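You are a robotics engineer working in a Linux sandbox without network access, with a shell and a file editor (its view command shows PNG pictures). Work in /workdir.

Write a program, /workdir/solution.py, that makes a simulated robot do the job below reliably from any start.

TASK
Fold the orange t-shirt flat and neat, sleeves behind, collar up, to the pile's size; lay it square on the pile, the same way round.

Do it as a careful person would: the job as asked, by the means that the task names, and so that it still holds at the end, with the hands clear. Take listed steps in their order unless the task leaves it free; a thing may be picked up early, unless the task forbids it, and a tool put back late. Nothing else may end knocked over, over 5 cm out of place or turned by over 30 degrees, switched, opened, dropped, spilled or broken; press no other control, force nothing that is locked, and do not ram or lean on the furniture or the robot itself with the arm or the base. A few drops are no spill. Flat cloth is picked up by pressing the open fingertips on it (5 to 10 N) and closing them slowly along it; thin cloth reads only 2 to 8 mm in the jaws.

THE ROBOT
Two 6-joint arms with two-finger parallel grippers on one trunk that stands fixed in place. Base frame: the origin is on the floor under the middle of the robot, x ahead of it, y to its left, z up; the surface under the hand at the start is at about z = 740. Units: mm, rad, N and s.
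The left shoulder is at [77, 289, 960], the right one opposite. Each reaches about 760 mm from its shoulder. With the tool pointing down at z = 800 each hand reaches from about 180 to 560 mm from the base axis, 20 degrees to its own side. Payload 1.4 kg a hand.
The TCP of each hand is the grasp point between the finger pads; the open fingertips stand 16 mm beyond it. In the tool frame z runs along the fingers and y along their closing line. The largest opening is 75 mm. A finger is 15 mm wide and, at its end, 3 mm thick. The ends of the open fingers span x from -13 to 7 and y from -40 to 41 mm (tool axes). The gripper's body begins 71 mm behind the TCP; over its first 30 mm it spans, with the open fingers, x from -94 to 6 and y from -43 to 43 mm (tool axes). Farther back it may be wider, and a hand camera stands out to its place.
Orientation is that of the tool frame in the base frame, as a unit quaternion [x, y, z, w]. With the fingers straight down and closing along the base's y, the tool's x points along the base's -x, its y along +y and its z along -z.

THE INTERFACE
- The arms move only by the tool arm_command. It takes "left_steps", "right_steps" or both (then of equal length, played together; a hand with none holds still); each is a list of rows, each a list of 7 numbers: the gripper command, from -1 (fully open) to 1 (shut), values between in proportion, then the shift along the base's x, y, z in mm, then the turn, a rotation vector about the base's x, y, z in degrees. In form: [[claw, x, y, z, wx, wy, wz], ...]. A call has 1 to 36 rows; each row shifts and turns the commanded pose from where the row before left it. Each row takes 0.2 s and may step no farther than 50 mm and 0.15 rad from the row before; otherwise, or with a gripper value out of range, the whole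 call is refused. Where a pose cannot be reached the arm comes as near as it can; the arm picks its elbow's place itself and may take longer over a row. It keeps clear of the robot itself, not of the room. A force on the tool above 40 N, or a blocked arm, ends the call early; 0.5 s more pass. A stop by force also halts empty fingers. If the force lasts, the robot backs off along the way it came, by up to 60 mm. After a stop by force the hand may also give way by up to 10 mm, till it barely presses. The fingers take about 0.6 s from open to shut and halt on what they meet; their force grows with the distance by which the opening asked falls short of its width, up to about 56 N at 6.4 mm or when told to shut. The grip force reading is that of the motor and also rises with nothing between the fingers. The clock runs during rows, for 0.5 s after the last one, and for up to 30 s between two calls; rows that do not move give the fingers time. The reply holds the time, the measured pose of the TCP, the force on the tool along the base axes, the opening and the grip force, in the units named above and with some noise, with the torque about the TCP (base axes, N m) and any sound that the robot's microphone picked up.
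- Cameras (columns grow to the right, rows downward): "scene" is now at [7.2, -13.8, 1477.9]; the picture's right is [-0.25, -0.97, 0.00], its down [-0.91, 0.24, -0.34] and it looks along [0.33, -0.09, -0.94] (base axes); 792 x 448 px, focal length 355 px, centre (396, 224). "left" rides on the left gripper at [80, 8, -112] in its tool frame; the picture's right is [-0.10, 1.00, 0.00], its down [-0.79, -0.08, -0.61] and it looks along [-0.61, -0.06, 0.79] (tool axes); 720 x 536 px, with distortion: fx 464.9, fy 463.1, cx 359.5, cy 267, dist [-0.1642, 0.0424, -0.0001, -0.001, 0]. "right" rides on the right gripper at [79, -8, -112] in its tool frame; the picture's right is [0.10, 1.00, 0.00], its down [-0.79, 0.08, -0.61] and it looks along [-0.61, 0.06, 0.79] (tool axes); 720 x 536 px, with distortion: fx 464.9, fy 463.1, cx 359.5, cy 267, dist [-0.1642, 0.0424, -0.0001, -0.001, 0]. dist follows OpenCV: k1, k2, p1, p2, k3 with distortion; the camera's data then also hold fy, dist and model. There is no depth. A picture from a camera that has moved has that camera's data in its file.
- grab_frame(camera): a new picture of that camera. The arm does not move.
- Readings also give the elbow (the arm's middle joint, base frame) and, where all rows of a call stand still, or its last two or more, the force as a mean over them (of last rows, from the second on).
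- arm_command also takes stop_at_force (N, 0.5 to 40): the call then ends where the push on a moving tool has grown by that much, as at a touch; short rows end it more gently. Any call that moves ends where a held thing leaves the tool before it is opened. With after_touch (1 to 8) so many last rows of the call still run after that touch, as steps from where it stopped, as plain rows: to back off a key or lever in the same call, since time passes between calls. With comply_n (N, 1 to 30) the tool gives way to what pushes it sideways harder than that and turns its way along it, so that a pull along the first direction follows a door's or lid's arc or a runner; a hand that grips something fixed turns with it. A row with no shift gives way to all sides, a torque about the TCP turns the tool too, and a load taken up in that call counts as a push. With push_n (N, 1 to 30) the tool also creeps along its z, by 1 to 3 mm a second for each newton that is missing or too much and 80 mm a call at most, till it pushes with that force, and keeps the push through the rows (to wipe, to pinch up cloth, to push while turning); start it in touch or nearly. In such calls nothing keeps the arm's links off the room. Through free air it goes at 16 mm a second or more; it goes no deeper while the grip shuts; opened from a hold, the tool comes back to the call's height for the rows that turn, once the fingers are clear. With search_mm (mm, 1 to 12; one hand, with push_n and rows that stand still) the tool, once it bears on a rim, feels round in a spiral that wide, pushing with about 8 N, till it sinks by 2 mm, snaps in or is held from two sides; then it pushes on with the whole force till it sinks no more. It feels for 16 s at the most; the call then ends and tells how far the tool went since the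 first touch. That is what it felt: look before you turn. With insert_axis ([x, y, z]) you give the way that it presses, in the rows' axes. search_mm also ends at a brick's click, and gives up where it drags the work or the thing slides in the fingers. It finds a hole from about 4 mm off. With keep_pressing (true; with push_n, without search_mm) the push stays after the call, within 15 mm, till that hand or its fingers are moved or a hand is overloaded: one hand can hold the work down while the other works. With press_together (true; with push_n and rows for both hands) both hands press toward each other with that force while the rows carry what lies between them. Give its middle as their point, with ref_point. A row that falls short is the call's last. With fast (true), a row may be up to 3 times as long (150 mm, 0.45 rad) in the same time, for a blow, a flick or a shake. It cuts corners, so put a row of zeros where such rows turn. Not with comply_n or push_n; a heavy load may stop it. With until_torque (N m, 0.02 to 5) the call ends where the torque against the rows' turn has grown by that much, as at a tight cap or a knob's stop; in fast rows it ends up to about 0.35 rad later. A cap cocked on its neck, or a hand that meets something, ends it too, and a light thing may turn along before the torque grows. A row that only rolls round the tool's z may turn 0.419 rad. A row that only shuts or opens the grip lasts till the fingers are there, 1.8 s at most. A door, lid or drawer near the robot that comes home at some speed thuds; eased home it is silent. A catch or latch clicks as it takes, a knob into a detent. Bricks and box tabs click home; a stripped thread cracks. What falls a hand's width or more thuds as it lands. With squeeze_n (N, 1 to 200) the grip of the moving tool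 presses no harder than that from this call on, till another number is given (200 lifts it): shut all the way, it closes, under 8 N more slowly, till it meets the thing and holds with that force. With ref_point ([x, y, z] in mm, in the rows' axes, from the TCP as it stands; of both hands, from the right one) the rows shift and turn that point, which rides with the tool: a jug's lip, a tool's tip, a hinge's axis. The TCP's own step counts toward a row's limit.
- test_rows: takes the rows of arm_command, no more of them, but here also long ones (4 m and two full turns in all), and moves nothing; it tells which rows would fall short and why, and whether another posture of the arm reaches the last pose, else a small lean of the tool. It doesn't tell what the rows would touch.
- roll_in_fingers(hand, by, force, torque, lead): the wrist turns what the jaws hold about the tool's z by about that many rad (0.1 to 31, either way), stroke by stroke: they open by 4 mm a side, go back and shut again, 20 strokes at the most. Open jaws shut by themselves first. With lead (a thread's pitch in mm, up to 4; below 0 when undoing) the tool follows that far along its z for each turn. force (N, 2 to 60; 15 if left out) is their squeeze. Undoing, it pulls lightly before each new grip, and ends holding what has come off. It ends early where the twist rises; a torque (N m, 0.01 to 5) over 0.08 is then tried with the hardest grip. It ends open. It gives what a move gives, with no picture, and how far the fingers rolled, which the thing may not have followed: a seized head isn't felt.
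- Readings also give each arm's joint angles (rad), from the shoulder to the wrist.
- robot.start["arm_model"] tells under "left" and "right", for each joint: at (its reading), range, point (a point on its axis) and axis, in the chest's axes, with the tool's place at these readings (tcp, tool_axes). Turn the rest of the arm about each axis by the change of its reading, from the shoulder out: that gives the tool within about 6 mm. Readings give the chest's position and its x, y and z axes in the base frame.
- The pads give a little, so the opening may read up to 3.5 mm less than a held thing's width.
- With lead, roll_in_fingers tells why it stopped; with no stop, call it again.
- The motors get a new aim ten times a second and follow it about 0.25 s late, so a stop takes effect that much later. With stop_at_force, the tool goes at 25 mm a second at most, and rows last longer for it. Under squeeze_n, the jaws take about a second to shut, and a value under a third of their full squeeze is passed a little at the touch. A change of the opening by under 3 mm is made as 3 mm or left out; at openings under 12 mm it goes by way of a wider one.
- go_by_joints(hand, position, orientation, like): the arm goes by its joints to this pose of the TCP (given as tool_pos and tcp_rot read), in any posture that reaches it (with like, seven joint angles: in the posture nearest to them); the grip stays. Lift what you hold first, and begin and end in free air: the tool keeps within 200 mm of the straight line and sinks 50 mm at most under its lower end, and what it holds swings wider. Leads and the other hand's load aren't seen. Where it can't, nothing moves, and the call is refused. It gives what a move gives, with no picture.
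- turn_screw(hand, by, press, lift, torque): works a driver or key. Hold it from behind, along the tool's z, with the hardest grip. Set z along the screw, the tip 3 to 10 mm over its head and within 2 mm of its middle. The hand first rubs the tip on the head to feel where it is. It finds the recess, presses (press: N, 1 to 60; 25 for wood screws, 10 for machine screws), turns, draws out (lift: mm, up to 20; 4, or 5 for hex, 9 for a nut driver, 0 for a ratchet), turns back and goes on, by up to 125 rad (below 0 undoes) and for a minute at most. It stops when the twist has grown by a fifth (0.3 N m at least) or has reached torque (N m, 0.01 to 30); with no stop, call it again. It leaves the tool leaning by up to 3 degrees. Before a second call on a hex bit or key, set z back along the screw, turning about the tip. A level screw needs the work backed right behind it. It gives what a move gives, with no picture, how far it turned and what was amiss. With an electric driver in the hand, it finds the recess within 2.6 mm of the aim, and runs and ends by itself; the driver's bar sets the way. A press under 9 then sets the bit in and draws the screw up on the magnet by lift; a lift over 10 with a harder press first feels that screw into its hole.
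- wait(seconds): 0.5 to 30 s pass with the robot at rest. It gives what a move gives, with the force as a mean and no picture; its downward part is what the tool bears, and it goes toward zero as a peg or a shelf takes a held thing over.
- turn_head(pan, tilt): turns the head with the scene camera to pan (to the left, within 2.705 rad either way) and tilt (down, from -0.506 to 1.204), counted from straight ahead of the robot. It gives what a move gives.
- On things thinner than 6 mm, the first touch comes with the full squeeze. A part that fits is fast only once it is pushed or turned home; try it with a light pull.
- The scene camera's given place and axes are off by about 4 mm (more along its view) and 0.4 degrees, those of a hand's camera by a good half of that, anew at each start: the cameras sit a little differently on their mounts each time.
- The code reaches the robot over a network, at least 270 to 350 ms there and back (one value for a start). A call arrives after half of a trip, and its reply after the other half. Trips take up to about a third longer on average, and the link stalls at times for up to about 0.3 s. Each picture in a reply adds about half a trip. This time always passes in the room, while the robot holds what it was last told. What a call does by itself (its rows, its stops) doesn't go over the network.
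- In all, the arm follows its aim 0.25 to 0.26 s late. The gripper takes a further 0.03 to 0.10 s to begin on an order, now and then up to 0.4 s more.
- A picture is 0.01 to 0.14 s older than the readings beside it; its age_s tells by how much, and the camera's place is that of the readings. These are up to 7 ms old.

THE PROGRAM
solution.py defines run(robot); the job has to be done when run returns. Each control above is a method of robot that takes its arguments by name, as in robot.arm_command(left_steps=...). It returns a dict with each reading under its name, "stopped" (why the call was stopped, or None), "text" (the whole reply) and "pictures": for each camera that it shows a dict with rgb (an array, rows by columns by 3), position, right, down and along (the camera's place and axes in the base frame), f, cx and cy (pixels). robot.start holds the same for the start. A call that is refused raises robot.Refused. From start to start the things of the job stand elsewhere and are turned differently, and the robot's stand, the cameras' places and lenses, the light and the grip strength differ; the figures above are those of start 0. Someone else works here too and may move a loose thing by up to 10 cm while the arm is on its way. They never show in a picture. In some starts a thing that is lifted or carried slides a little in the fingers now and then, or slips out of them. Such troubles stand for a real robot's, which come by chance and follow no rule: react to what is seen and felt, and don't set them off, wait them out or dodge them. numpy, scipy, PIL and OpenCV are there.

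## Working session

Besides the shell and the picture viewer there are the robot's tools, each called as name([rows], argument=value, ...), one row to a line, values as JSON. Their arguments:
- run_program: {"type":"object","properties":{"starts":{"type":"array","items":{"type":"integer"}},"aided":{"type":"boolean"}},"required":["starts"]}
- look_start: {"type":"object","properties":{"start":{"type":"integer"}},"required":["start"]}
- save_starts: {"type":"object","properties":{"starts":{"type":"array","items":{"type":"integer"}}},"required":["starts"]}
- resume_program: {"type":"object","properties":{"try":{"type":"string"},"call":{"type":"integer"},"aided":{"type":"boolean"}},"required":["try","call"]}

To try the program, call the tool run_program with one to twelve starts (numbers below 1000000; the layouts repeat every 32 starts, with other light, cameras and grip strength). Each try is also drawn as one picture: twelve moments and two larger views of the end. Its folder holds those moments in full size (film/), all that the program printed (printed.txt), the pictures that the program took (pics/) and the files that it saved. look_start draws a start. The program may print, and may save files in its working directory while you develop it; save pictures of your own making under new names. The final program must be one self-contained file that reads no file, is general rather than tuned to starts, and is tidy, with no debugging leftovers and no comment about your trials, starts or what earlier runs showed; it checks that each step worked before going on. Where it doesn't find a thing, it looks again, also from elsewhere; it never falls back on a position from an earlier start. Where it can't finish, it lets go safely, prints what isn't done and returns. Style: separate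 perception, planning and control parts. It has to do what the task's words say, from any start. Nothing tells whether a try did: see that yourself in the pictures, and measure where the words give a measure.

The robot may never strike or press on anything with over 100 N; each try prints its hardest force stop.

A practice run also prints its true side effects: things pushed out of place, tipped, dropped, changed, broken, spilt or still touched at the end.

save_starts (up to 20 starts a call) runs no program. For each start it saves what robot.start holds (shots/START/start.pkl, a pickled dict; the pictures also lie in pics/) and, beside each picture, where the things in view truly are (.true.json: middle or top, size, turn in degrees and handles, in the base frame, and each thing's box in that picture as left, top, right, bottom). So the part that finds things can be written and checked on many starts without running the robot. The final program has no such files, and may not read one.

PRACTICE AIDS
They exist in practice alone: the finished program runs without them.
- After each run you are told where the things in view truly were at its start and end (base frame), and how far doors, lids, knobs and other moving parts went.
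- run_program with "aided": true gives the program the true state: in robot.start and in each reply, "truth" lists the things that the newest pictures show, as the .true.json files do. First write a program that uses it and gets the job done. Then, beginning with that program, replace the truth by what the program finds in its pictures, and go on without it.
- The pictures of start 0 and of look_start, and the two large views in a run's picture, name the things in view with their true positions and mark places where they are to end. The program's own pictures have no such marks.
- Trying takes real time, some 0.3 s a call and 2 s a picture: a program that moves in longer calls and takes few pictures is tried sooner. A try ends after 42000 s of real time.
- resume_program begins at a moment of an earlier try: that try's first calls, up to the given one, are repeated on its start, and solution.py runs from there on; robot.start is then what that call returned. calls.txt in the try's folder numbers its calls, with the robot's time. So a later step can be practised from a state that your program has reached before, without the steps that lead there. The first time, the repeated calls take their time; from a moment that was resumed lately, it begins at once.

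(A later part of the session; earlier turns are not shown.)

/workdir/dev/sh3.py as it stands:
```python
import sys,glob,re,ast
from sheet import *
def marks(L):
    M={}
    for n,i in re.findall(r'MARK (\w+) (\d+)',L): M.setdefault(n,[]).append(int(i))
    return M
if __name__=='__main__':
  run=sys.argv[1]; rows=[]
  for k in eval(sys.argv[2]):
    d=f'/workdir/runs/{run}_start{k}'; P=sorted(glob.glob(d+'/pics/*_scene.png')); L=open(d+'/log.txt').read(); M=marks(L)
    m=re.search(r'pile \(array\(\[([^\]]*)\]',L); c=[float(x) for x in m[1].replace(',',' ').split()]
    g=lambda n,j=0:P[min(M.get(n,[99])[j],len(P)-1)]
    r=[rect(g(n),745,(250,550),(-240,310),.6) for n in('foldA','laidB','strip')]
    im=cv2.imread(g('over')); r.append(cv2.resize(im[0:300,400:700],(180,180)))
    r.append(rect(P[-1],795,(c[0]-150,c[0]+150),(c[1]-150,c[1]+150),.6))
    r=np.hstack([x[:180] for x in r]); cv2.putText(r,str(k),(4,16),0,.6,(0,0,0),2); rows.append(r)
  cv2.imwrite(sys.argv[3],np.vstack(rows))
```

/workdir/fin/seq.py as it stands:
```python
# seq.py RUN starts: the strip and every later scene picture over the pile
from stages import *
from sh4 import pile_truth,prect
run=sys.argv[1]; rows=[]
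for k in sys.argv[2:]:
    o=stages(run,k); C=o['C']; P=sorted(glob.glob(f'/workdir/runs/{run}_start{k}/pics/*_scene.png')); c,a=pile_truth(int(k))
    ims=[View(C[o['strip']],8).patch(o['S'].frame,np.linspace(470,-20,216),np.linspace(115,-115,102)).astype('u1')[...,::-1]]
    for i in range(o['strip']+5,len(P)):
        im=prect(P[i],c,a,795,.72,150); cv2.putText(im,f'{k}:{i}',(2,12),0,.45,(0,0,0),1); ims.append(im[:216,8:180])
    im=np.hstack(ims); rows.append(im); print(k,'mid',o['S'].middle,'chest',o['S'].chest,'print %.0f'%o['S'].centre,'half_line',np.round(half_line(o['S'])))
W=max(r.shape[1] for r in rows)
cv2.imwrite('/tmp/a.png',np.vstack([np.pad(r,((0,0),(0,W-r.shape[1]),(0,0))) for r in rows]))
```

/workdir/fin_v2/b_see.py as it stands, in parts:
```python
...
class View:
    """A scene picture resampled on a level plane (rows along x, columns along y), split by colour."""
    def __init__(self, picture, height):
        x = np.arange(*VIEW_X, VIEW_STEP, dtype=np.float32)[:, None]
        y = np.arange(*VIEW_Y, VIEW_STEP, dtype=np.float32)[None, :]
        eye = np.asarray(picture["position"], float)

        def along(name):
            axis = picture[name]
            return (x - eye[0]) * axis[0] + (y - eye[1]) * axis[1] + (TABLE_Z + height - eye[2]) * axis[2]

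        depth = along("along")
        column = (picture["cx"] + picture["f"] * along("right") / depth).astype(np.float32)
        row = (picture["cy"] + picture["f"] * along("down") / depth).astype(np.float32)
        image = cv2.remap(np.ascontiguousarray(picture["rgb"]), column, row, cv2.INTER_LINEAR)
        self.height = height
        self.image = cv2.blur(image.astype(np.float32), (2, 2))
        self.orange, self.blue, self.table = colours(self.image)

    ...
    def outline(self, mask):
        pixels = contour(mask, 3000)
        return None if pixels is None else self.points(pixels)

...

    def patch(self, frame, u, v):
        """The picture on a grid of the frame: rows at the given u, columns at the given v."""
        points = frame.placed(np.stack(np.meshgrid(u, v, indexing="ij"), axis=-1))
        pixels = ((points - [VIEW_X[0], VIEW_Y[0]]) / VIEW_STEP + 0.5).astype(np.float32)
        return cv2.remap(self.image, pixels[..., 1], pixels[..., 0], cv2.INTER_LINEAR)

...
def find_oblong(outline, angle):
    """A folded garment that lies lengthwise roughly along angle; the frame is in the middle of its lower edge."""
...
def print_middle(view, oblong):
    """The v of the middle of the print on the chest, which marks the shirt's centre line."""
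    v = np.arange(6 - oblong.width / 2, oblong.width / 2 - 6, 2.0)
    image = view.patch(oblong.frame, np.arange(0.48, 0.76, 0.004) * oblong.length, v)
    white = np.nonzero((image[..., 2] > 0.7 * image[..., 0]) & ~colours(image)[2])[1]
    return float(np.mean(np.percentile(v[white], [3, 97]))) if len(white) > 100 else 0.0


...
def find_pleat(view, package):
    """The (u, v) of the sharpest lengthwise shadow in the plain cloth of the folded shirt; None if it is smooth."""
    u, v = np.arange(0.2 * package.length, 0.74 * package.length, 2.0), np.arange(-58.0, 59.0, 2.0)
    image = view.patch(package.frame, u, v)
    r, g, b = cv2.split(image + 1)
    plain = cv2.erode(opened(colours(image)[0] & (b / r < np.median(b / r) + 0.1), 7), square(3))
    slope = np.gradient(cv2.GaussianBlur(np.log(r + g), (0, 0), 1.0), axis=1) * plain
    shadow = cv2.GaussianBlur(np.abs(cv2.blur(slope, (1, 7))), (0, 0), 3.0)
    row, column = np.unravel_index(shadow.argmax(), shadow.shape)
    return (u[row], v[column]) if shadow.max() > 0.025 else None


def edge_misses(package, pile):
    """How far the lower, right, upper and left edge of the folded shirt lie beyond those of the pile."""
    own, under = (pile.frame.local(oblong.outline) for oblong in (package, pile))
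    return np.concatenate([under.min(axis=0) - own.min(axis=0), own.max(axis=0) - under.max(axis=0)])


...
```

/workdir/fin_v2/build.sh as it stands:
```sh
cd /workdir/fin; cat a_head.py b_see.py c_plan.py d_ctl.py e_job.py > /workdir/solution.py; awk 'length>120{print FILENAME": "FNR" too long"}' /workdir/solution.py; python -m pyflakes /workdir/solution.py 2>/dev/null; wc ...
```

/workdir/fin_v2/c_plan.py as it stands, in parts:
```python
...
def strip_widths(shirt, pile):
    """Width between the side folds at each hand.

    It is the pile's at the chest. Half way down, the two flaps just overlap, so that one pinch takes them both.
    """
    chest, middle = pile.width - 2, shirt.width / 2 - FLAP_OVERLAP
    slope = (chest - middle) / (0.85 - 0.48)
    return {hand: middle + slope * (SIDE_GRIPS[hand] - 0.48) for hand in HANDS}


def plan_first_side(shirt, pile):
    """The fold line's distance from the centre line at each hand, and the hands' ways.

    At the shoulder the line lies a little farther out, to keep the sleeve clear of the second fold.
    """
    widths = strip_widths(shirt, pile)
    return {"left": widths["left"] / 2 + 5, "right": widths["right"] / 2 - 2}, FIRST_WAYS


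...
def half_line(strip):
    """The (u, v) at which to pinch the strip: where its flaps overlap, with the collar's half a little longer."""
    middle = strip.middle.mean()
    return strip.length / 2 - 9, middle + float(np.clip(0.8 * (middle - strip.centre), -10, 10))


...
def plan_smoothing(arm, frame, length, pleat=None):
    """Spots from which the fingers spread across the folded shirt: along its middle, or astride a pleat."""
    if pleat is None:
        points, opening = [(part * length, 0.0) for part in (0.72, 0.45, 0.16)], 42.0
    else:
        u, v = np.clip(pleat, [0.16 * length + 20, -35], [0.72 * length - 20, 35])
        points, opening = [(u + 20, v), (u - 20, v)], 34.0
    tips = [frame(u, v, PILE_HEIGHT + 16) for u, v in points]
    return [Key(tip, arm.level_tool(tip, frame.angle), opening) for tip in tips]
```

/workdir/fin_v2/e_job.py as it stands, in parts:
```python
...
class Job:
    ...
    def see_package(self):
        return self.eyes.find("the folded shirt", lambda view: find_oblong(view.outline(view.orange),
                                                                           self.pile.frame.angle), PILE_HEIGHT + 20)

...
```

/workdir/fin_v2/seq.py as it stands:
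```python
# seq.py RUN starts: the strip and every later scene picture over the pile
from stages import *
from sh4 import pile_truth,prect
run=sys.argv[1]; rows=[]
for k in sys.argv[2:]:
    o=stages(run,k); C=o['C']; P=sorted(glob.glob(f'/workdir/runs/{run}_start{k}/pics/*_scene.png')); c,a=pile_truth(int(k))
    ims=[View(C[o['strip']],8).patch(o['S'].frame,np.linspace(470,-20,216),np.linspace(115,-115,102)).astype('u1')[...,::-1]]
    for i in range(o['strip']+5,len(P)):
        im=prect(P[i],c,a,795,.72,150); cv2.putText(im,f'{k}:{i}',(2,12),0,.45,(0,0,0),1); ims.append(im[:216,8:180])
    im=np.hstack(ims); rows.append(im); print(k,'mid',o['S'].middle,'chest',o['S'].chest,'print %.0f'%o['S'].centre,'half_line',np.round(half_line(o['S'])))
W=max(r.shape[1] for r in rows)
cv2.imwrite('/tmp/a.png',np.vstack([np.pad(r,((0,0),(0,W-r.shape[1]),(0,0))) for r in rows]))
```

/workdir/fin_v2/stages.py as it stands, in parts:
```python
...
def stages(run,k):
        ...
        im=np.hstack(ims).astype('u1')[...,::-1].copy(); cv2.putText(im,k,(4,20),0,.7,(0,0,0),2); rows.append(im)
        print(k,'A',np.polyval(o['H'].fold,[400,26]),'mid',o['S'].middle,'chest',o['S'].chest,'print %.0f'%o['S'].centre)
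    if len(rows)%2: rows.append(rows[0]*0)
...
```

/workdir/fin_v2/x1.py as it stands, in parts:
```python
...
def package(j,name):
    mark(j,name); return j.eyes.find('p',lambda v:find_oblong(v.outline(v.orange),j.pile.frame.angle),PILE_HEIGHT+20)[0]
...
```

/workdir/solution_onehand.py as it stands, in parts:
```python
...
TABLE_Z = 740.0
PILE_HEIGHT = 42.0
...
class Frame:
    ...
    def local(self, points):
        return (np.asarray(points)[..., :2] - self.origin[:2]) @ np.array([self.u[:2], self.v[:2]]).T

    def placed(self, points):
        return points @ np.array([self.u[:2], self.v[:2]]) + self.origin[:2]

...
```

```bash
cd /workdir/fin; python - <<'EOF'
def sub(f,a,b):
    t=open(f).read(); assert t.count(a)==1,(f,a,t.count(a)); open(f,'w').write(t.replace(a,b))
sub('b_see.py','''        self.height = height
''','''        self.eye, self.height = eye, height
''')
sub('b_see.py','''    def patch(self, frame, u, v):
        """The picture on a grid of the frame: rows at the given u, columns at the given v."""
        points = frame.placed(np.stack(np.meshgrid(u, v, indexing="ij"), axis=-1))
''','''    def patch(self, frame, u, v, raised=0.0):
        """The picture on a grid of the frame, raised over the view's plane: rows at the given u, columns at v."""
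        points = frame.placed(np.stack(np.meshgrid(u, v, indexing="ij"), axis=-1))
        points += (points - self.eye[:2]) * raised / (self.eye[2] - TABLE_Z - self.height - raised)
''')
sub('b_see.py','''oblong.length, v)
    white =''','''oblong.length, v, raised=9.0)
    white =''')
sub('c_plan.py','''    It is the pile's at the chest. Half way down,''','''    It is the pile's at the shoulders. Half way down,''')
sub('c_plan.py','''chest, middle = pile.width - 2, shirt''','''chest, middle = np.ptp(pile.frame.local(pile.outline)[:, 1]) + 2, shirt''')
sub('c_plan.py','widths["left"] / 2 + 5','widths["left"] / 2 + 2')
sub('c_plan.py','strip.length / 2 - 9, middle + float(np.clip(0.8 * (middle - strip.centre), -10, 10))','strip.length / 2 - 7, middle + float(np.clip(0.6 * (middle - strip.centre), -7, 7))')
sub('c_plan.py','[0.16 * length + 20, -35], [0.72 * length - 20, 35]','[0.16 * length + 20, -20], [0.72 * length - 20, 20]')
sub('e_job.py','self.pile.frame.angle), PILE_HEIGHT + 20)','self.pile.frame.angle), PILE_HEIGHT + 14)')
sub('b_see.py','''    image = view.patch(package.frame, u, v)
    r, g, b = cv2.split(image + 1)''','''    image = view.patch(package.frame, u, v, raised=8.0)
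    r, g, b = cv2.split(image + 1)''')
EOF
bash build.sh; python fake3.py 021 18; python - <<'EOF'
from stages import *
for k in range(76,88):
    o=stages('024',k); C=o['C']; v=View(C[-1],56); pk=find_oblong(v.outline(v.orange),o['pile'].frame.angle); m=edge_misses(pk,o['pile'])
    print(k,'print %.0f'%o['S'].centre,np.array(half_line(o['S'])),np.array(list(strip_widths(o['shirt'],o['pile']).values())),m,m[:2]+m[2:],find_pleat(v,pk))
EOF
```

```text
1084 /workdir/solution.py
The shirt is folded and lies on the pile: against the pile its length differs by 5 mm, its width by 13 mm, its edges by up to 10 mm and its direction by -2 degrees
18 time 119 calls 43
76 print -1 [214.   2.] [185. 127.] [13. 11.  8.  1.] [21. 12.] None
77 print -2 [211.   2.] [180. 132.] [ 8.  1. 21. 23.] [29. 24.] None
78 print 0 [214.  -0.] [182. 134.] [ 21.  17.   3. -10.] [24.  7.] (np.float64(169.2246602185825), np.float64(-22.0))
79 print 1 [212.   1.] [180. 136.] [ 12. -12.   7.  25.] [18. 13.] None
80 print -2 [214.   2.] [182. 131.] [ 2. -3. 12.  4.] [15.  1.] None
81 print -12 [214.   8.] [189. 126.] [23. -6. -2. 34.] [21. 28.] None
82 print -2 [215.   2.] [187. 133.] [12. -5.  5.  0.] [17. -5.] None
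83 print 2 [212.  -1.] [183. 131.] [16. 16. 10. 10.] [26. 26.] None
84 print 1 [212.   1.] [179. 135.] [13.  6.  7.  7.] [20. 13.] None
85 print 0 [211.  -1.] [185. 126.] [ 2.  8. 18. 16.] [19. 24.] None
86 print -6 [210.   4.] [182. 129.] [ 4. -3. 11.  3.] [15. -0.] None
87 print -2 [212.   0.] [178. 135.] [ 5.  0. 15. 30.] [20. 30.] None
```

run_program(starts=[88,89,90,91,92,93,94,95,96,97,98,99])

```text
start 88: the program ran to its end; ended at 191 s after 98 calls; force stops 0; side effects: none; picture: runs/025_start88/film.png
truly, at the start (base frame, mm): orange t-shirt middle [471.0, 95.0, 742.0], its own corners (two of the hem, then the upper outer ends) [[231.0, 249.0, 742.0], [249.0, -84.0, 742.0], [599.0, -151.0, 743.0], [572.0, 353.0, 743.0]], the middle of its top edge [674.0, 106.0, 742.0], 100% lying open; folded blue t-shirt middle [413.0, -346.0, 771.0], turned -94.0 degrees; folded white t-shirt middle [411.0, -346.0, 750.0], turned -97.0 degrees
truly, at the end (base frame, mm): orange t-shirt middle [409.0, -340.0, 794.0], its own corners (two of the hem, then the upper outer ends) [[494.0, -367.0, 789.0], [482.0, -339.0, 792.0], [493.0, -301.0, 795.0], [469.0, -375.0, 796.0]], the middle of its top edge [517.0, -344.0, 792.0], 27% lying open; folded blue t-shirt middle [413.0, -346.0, 771.0], turned -94.0 degrees; folded white t-shirt middle [411.0, -346.0, 750.0], turned -97.0 degrees
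The shirt is folded and lies on the pile: against the pile its length differs by 6 mm, its width by 24 mm, its edges by up to 20 mm and its direction by -3 degrees

start 89: the program ran to its end; ended at 174 s after 84 calls; force stops 0; side effects: none; picture: runs/025_start89/film.png
truly, at the start (base frame, mm): orange t-shirt middle [434.0, 24.0, 742.0], its own corners (two of the hem, then the upper outer ends) [[230.0, 223.0, 742.0], [180.0, -106.0, 742.0], [510.0, -243.0, 743.0], [585.0, 256.0, 743.0]], the middle of its top edge [635.0, -7.0, 742.0], 100% lying open; folded blue t-shirt middle [324.0, -404.0, 771.0], turned -107.0 degrees; folded white t-shirt middle [322.0, -400.0, 750.0], turned -109.0 degrees
truly, at the end (base frame, mm): orange t-shirt middle [312.0, -398.0, 794.0], its own corners (two of the hem, then the upper outer ends) [[403.0, -420.0, 798.0], [403.0, -417.0, 790.0], [376.0, -334.0, 796.0], [375.0, -431.0, 793.0]], the middle of its top edge [402.0, -462.0, 789.0], 26% lying open; folded blue t-shirt middle [324.0, -404.0, 771.0], turned -107.0 degrees; folded white t-shirt middle [322.0, -400.0, 750.0], turned -109.0 degrees
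The shirt is folded and lies on the pile: against the pile its length differs by 22 mm, its width by 16 mm, its edges by up to 12 mm and its direction by 2 degrees

start 90: the program ran to its end; ended at 119 s after 66 calls; force stops 0; side effects: none; picture: runs/025_start90/film.png
truly, at the start (base frame, mm): orange t-shirt middle [463.0, 97.0, 742.0], its own corners (two of the hem, then the upper outer ends) [[217.0, 241.0, 742.0], [249.0, -90.0, 742.0], [602.0, -143.0, 743.0], [553.0, 360.0, 743.0]], the middle of its top edge [665.0, 117.0, 742.0], 100% lying open; folded blue t-shirt middle [390.0, -316.0, 771.0], turned -76.0 degrees; folded white t-shirt middle [389.0, -307.0, 750.0], turned -78.0 degrees
truly, at the end (base frame, mm): orange t-shirt middle [384.0, -323.0, 796.0], its own corners (two of the hem, then the upper outer ends) [[476.0, -263.0, 786.0], [477.0, -320.0, 798.0], [418.0, -257.0, 792.0], [454.0, -348.0, 796.0]], the middle of its top edge [492.0, -310.0, 789.0], 25% lying open; folded blue t-shirt middle [390.0, -316.0, 771.0], turned -76.0 degrees; folded white t-shirt middle [389.0, -307.0, 750.0], turned -78.0 degrees
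The shirt is folded and lies on the pile: against the pile its length differs by 16 mm, its width by 11 mm, its edges by up to 17 mm and its direction by -3 degrees

start 91: the program ran to its end; ended at 176 s after 89 calls; force stops 0; side effects: none; picture: runs/025_start91/film.png
truly, at the start (base frame, mm): orange t-shirt middle [513.0, 77.0, 742.0], its own corners (two of the hem, then the upper outer ends) [[252.0, 191.0, 742.0], [321.0, -134.0, 742.0], [678.0, -146.0, 743.0], [572.0, 348.0, 743.0]], the middle of its top edge [711.0, 120.0, 742.0], 100% lying open; folded blue t-shirt middle [394.0, -336.0, 771.0], turned -94.0 degrees; folded white t-shirt middle [392.0, -336.0, 750.0], turned -96.0 degrees
truly, at the end (base frame, mm): orange t-shirt middle [383.0, -336.0, 794.0], its own corners (two of the hem, then the upper outer ends) [[457.0, -316.0, 789.0], [459.0, -357.0, 787.0], [450.0, -282.0, 799.0], [448.0, -375.0, 794.0]], the middle of its top edge [507.0, -345.0, 783.0], 29% lying open; folded blue t-shirt middle [394.0, -336.0, 771.0], turned -94.0 degrees; folded white t-shirt middle [392.0, -336.0, 750.0], turned -96.0 degrees
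Not done: the shirt does not lie neatly on the pile: against the pile its length differs by 28 mm, its width by 25 mm, its edges by up to 18 mm and its direction by 4 degrees

start 92: the program ran to its end; ended at 128 s after 66 calls; force stops 0; side effects: none; picture: runs/025_start92/film.png
truly, at the start (base frame, mm): orange t-shirt middle [495.0, 124.0, 742.0], its own corners (two of the hem, then the upper outer ends) [[254.0, 277.0, 742.0], [274.0, -56.0, 742.0], [625.0, -121.0, 743.0], [595.0, 383.0, 743.0]], the middle of its top edge [698.0, 136.0, 742.0], 100% lying open; folded blue t-shirt middle [447.0, -328.0, 771.0], turned -81.0 degrees; folded white t-shirt middle [447.0, -319.0, 750.0], turned -84.0 degrees
truly, at the end (base frame, mm): orange t-shirt middle [440.0, -338.0, 795.0], its own corners (two of the hem, then the upper outer ends) [[526.0, -342.0, 798.0], [521.0, -330.0, 794.0], [502.0, -285.0, 796.0], [510.0, -369.0, 795.0]], the middle of its top edge [537.0, -319.0, 783.0], 26% lying open; folded blue t-shirt middle [447.0, -328.0, 771.0], turned -81.0 degrees; folded white t-shirt middle [447.0, -319.0, 750.0], turned -84.0 degrees
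The shirt is folded and lies on the pile: against the pile its length differs by 3 mm, its width by 22 mm, its edges by up to 13 mm and its direction by 4 degrees

start 93: the program ran to its end; ended at 135 s after 70 calls; force stops 0; side effects: none; picture: runs/025_start93/film.png
truly, at the start (base frame, mm): orange t-shirt middle [436.0, 47.0, 742.0], its own corners (two of the hem, then the upper outer ends) [[200.0, 207.0, 742.0], [210.0, -126.0, 742.0], [558.0, -202.0, 743.0], [544.0, 303.0, 743.0]], the middle of its top edge [639.0, 53.0, 742.0], 100% lying open; folded blue t-shirt middle [373.0, -344.0, 771.0], turned -98.0 degrees; folded white t-shirt middle [371.0, -346.0, 750.0], turned -101.0 degrees
truly, at the end (base frame, mm): orange t-shirt middle [367.0, -343.0, 795.0], its own corners (two of the hem, then the upper outer ends) [[458.0, -353.0, 795.0], [452.0, -358.0, 791.0], [438.0, -332.0, 799.0], [423.0, -353.0, 793.0]], the middle of its top edge [474.0, -352.0, 791.0], 27% lying open; folded blue t-shirt middle [373.0, -344.0, 771.0], turned -98.0 degrees; folded white t-shirt middle [371.0, -346.0, 750.0], turned -101.0 degrees
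truly, parts that move: washing machine start button slides from 0 (shut) to 2 (open) mm: -0 at the start, -0 to -0 on the way, -0 at the end
The shirt is folded and lies on the pile: against the pile its length differs by 0 mm, its width by 24 mm, its edges by up to 12 mm and its direction by 0 degrees

start 94: the program ran to its end; ended at 206 s after 103 calls; force stops 0; side effects: none; picture: runs/025_start94/film.png
truly, at the start (base frame, mm): orange t-shirt middle [493.0, 34.0, 742.0], its own corners (two of the hem, then the upper outer ends) [[272.0, 214.0, 742.0], [252.0, -118.0, 742.0], [592.0, -225.0, 743.0], [624.0, 278.0, 743.0]], the middle of its top edge [696.0, 21.0, 742.0], 100% lying open; folded blue t-shirt middle [341.0, -361.0, 771.0], turned -94.0 degrees; folded white t-shirt middle [339.0, -362.0, 750.0], turned -97.0 degrees
truly, at the end (base frame, mm): orange t-shirt middle [337.0, -357.0, 792.0], its own corners (two of the hem, then the upper outer ends) [[457.0, -385.0, 786.0], [404.0, -386.0, 798.0], [387.0, -346.0, 801.0], [427.0, -250.0, 741.0]], the middle of its top edge [400.0, -446.0, 793.0], 31% lying open; folded blue t-shirt middle [341.0, -361.0, 771.0], turned -94.0 degrees; folded white t-shirt middle [339.0, -362.0, 750.0], turned -97.0 degrees
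Not done: the shirt does not lie neatly on the pile: against the pile its length differs by 37 mm, its width by 75 mm, its edges by up to 53 mm and its direction by 23 degrees

start 95: the program ran to its end; ended at 155 s after 77 calls; force stops 0; side effects: none; picture: runs/025_start95/film.png
truly, at the start (base frame, mm): orange t-shirt middle [480.0, 5.0, 742.0], its own corners (two of the hem, then the upper outer ends) [[262.0, 189.0, 742.0], [236.0, -143.0, 742.0], [575.0, -255.0, 743.0], [614.0, 248.0, 743.0]], the middle of its top edge [682.0, -10.0, 742.0], 100% lying open; folded blue t-shirt middle [403.0, -401.0, 771.0], turned -75.0 degrees; folded white t-shirt middle [401.0, -392.0, 750.0], turned -78.0 degrees
truly, at the end (base frame, mm): orange t-shirt middle [400.0, -412.0, 794.0], its own corners (two of the hem, then the upper outer ends) [[493.0, -389.0, 796.0], [487.0, -392.0, 791.0], [467.0, -366.0, 802.0], [466.0, -447.0, 793.0]], the middle of its top edge [502.0, -381.0, 796.0], 27% lying open; folded blue t-shirt middle [403.0, -404.0, 771.0], turned -76.0 degrees; folded white t-shirt middle [402.0, -394.0, 750.0], turned -79.0 degrees
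Not done: the shirt does not lie neatly on the pile: against the pile its length differs by 3 mm, its width by 28 mm, its edges by up to 22 mm and its direction by 0 degrees

start 96: the program ran to its end; ended at 132 s after 69 calls; force stops 0; side effects: none; picture: runs/025_start96/film.png
truly, at the start (base frame, mm): orange t-shirt middle [464.0, -24.0, 742.0], its own corners (two of the hem, then the upper outer ends) [[212.0, 110.0, 742.0], [257.0, -220.0, 742.0], [612.0, -259.0, 743.0], [544.0, 241.0, 743.0]], the middle of its top edge [665.0, 3.0, 742.0], 100% lying open; folded blue t-shirt middle [303.0, -463.0, 771.0], turned -90.0 degrees; folded white t-shirt middle [302.0, -461.0, 750.0], turned -92.0 degrees
truly, at the end (base frame, mm): orange t-shirt middle [296.0, -467.0, 794.0], its own corners (two of the hem, then the upper outer ends) [[387.0, -469.0, 797.0], [386.0, -482.0, 793.0], [359.0, -429.0, 799.0], [350.0, -497.0, 792.0]], the middle of its top edge [404.0, -470.0, 784.0], 27% lying open; folded blue t-shirt middle [303.0, -463.0, 771.0], turned -89.0 degrees; folded white t-shirt middle [302.0, -461.0, 750.0], turned -92.0 degrees
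The shirt is folded and lies on the pile: against the pile its length differs by 12 mm, its width by 24 mm, its edges by up to 14 mm and its direction by 1 degrees

start 97: the program ran to its end; ended at 142 s after 71 calls; force stops 0; side effects: none; picture: runs/025_start97/film.png
truly, at the start (base frame, mm): orange t-shirt middle [482.0, 81.0, 742.0], its own corners (two of the hem, then the upper outer ends) [[282.0, 284.0, 742.0], [226.0, -45.0, 742.0], [553.0, -187.0, 743.0], [637.0, 310.0, 743.0]], the middle of its top edge [682.0, 47.0, 742.0], 100% lying open; folded blue t-shirt middle [368.0, -380.0, 771.0], turned -91.0 degrees; folded white t-shirt middle [366.0, -378.0, 750.0], turned -94.0 degrees
truly, at the end (base frame, mm): orange t-shirt middle [355.0, -372.0, 794.0], its own corners (two of the hem, then the upper outer ends) [[446.0, -380.0, 793.0], [430.0, -367.0, 791.0], [416.0, -304.0, 789.0], [418.0, -416.0, 791.0]], the middle of its top edge [468.0, -382.0, 783.0], 26% lying open; folded blue t-shirt middle [368.0, -380.0, 771.0], turned -91.0 degrees; folded white t-shirt middle [366.0, -378.0, 750.0], turned -94.0 degrees
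The shirt is folded and lies on the pile: against the pile its length differs by 20 mm, its width by 19 mm, its edges by up to 18 mm and its direction by 3 degrees

start 98: the program ran to its end; ended at 161 s after 79 calls; force stops 0; side effects: none; picture: runs/025_start98/film.png
truly, at the start (base frame, mm): orange t-shirt middle [510.0, 138.0, 742.0], its own corners (two of the hem, then the upper outer ends) [[286.0, 314.0, 742.0], [272.0, -19.0, 742.0], [614.0, -120.0, 743.0], [636.0, 385.0, 743.0]], the middle of its top edge [713.0, 129.0, 742.0], 100% lying open; folded blue t-shirt middle [395.0, -276.0, 771.0], turned -75.0 degrees; folded white t-shirt middle [394.0, -267.0, 750.0], turned -78.0 degrees
truly, at the end (base frame, mm): orange t-shirt middle [386.0, -271.0, 795.0], its own corners (two of the hem, then the upper outer ends) [[462.0, -260.0, 795.0], [471.0, -265.0, 791.0], [470.0, -224.0, 783.0], [444.0, -312.0, 794.0]], the middle of its top edge [478.0, -231.0, 784.0], 26% lying open; folded blue t-shirt middle [395.0, -276.0, 771.0], turned -75.0 degrees; folded white t-shirt middle [394.0, -267.0, 750.0], turned -78.0 degrees
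Not done: the shirt does not lie neatly on the pile: against the pile its length differs by 30 mm, its width by 20 mm, its edges by up to 25 mm and its direction by 5 degrees

start 99: the program ran to its end; ended at 157 s after 82 calls; force stops 0; side effects: none; picture: runs/025_start99/film.png
truly, at the start (base frame, mm): orange t-shirt middle [537.0, 82.0, 742.0], its own corners (two of the hem, then the upper outer ends) [[313.0, 257.0, 742.0], [299.0, -75.0, 742.0], [642.0, -175.0, 743.0], [662.0, 329.0, 743.0]], the middle of its top edge [740.0, 73.0, 742.0], 100% lying open; folded blue t-shirt middle [407.0, -243.0, 771.0], turned -99.0 degrees; folded white t-shirt middle [405.0, -245.0, 750.0], turned -101.0 degrees
truly, at the end (base frame, mm): orange t-shirt middle [397.0, -254.0, 795.0], its own corners (two of the hem, then the upper outer ends) [[495.0, -257.0, 788.0], [477.0, -258.0, 790.0], [491.0, -232.0, 796.0], [431.0, -302.0, 800.0]], the middle of its top edge [500.0, -225.0, 806.0], 26% lying open; folded blue t-shirt middle [406.0, -247.0, 771.0], turned -96.0 degrees; folded white t-shirt middle [405.0, -250.0, 750.0], turned -99.0 degrees
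Not done: the shirt does not lie neatly on the pile: against the pile its length differs by 26 mm, its width by 23 mm, its edges by up to 17 mm and its direction by 12 degrees
```

```bash
cd /workdir/dev; python sh4.py "[('025',k,-1,795) for k in range(88,100)]" /tmp/s2.png
```

```text
(no output)
```

View /tmp/s2.png

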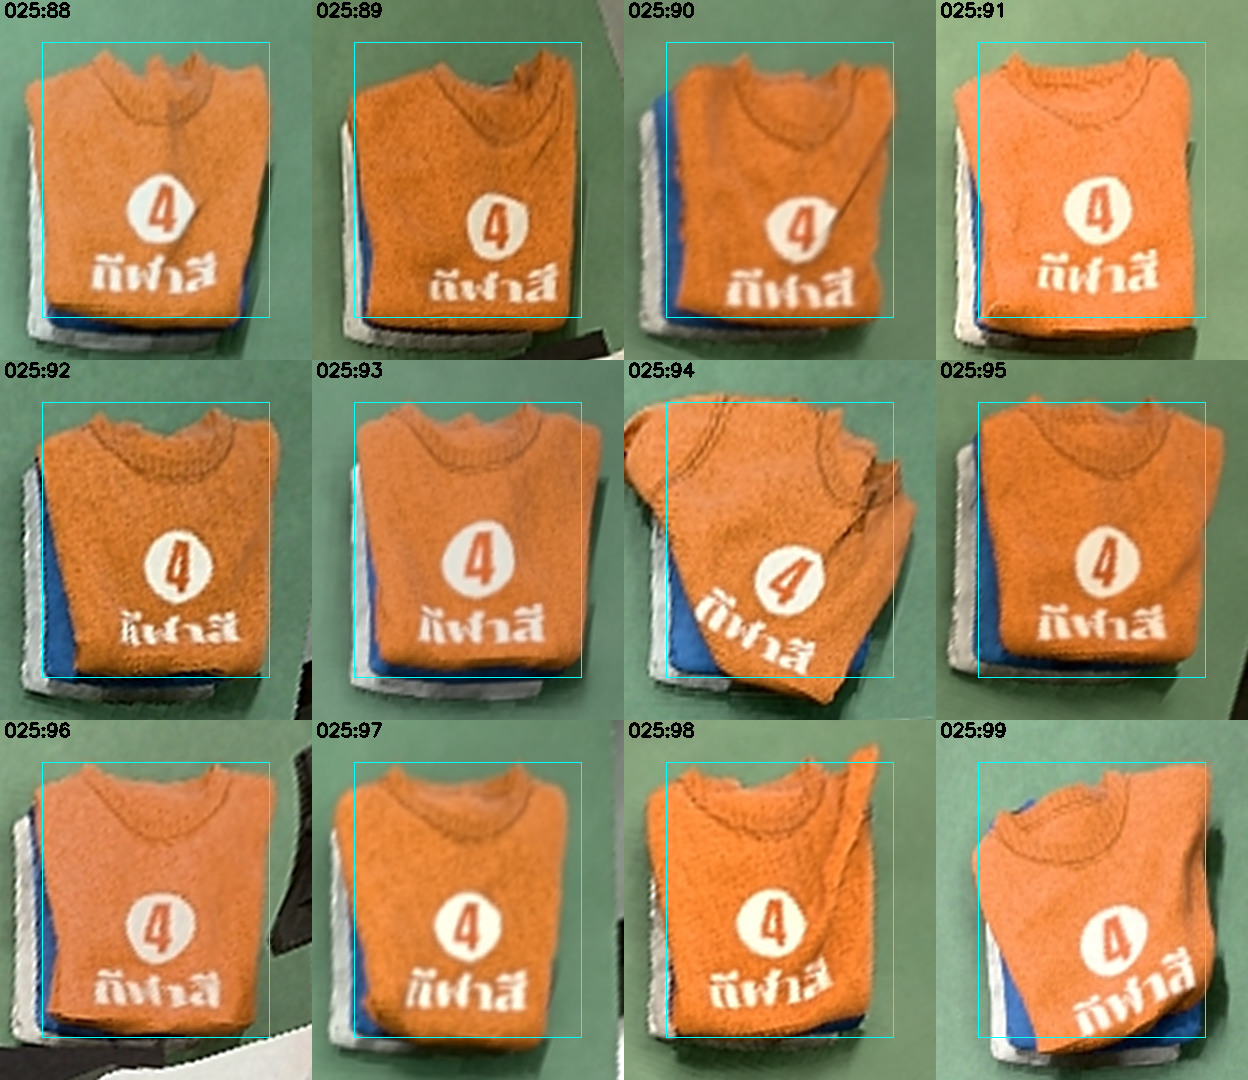

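```bash
cd /workdir/fin; sed -i 's/S.FLAP_OVERLAP=9. if run>=.024. else 14./pass/' r3.py; python r3.py 025; python stages.py 025 94 99 98 89 90 88; cp /tmp/a.png /tmp/b.png; python seq.py 025 94 99 98 89 90
```

```text
025 88 [  4.  -2.   2.  -8.  14.  81.  83.   3.  10.   1. 139. 161. 191. 329. 173. 219.]
025 89 [  7.  -1. -12.   4.   9.  85. 100.   6.   4.  12. 148. 162. 181. 330. 170. 213.]
025 90 [  5.  -5.  -4.  -1.  -6.  74.  92.  11.   1.  27. 163. 167. 178. 330. 168. 212.]
025 91 [  0.  -2.  -1.  -7.  17.  83.  85.  10.   4.  16. 163. 169. 178. 330. 166. 212.]
025 92 [  4.  -7.   1. -10.  -5.  71.  82.   2.   4.   3. 137. 158. 185. 331. 173. 218.]
025 93 [  5.   0.   8. -11.   3.  74.  79.   8.  14.  12. 146. 164. 193. 331. 174. 220.]
025 94 [  5.  -1.   8.  -5.  -1.  76.  78.   4.   7.   8. 146. 161. 186. 334. 172. 218.]
025 95 [  5.  -6.   6. -12.  -1.  73.  82.   7.  20.   6. 145. 165. 197. 334. 170. 216.]
025 96 [  6.   3.   9.  -4.   2.  78.  77.   2.   5.   6. 145. 159. 182. 333. 170. 214.]
025 97 [  4.  -5.  -0. -12.   7.  75.  79.  -6.   4.   1. 139. 149. 178. 330. 170. 214.]
025 98 [  4.  -2.   6. -11.   1.  74.  81.   6.  10.   5. 146. 164. 186. 334. 170. 215.]
025 99 [ 11.  -2.  -1.  -3.   9.  84.  91.  -5.   2.   4. 149. 157. 182. 341. 172. 215.]
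p0 p1 pstrip eA_sh eA_hem Amid Amid_strip eB_mid eB_chest eB_hem Whem Wmid Wchest shirtW pileW pileL
[  4.9  -2.5   1.7  -6.6   4.1  77.3  83.9   4.    7.1   8.4 147.1 161.4 184.8 332.3 170.7 215.6]
[2.4 2.7 5.9 4.9 7.1 4.5 6.7 5.1 5.2 7.  8.  5.  6.  3.2 2.1 2.6]
94 A [88. 63.] mid [ 81. -81.] chest [ 97. -89.] print 8
99 A [92. 77.] mid [ 79. -78.] chest [ 93. -89.] print -1
98 A [81. 67.] mid [ 82. -82.] chest [ 94. -92.] print 6
89 A [97. 73.] mid [ 82. -80.] chest [ 92. -89.] print -12
90 A [91. 58.] mid [ 82. -85.] chest [ 94. -84.] print -4
88 A [86. 76.] mid [ 81. -80.] chest [ 95. -95.] print 2
94 mid [ 81. -81.] chest [ 97. -89.] print 8 half_line [214.  -5.]
99 mid [ 79. -78.] chest [ 93. -89.] print -1 half_line [214.   1.]
98 mid [ 82. -82.] chest [ 94. -92.] print 6 half_line [215.  -3.]
89 mid [ 82. -80.] chest [ 92. -89.] print -12 half_line [212.   8.]
90 mid [ 82. -85.] chest [ 94. -84.] print -4 half_line [214.   1.]
```

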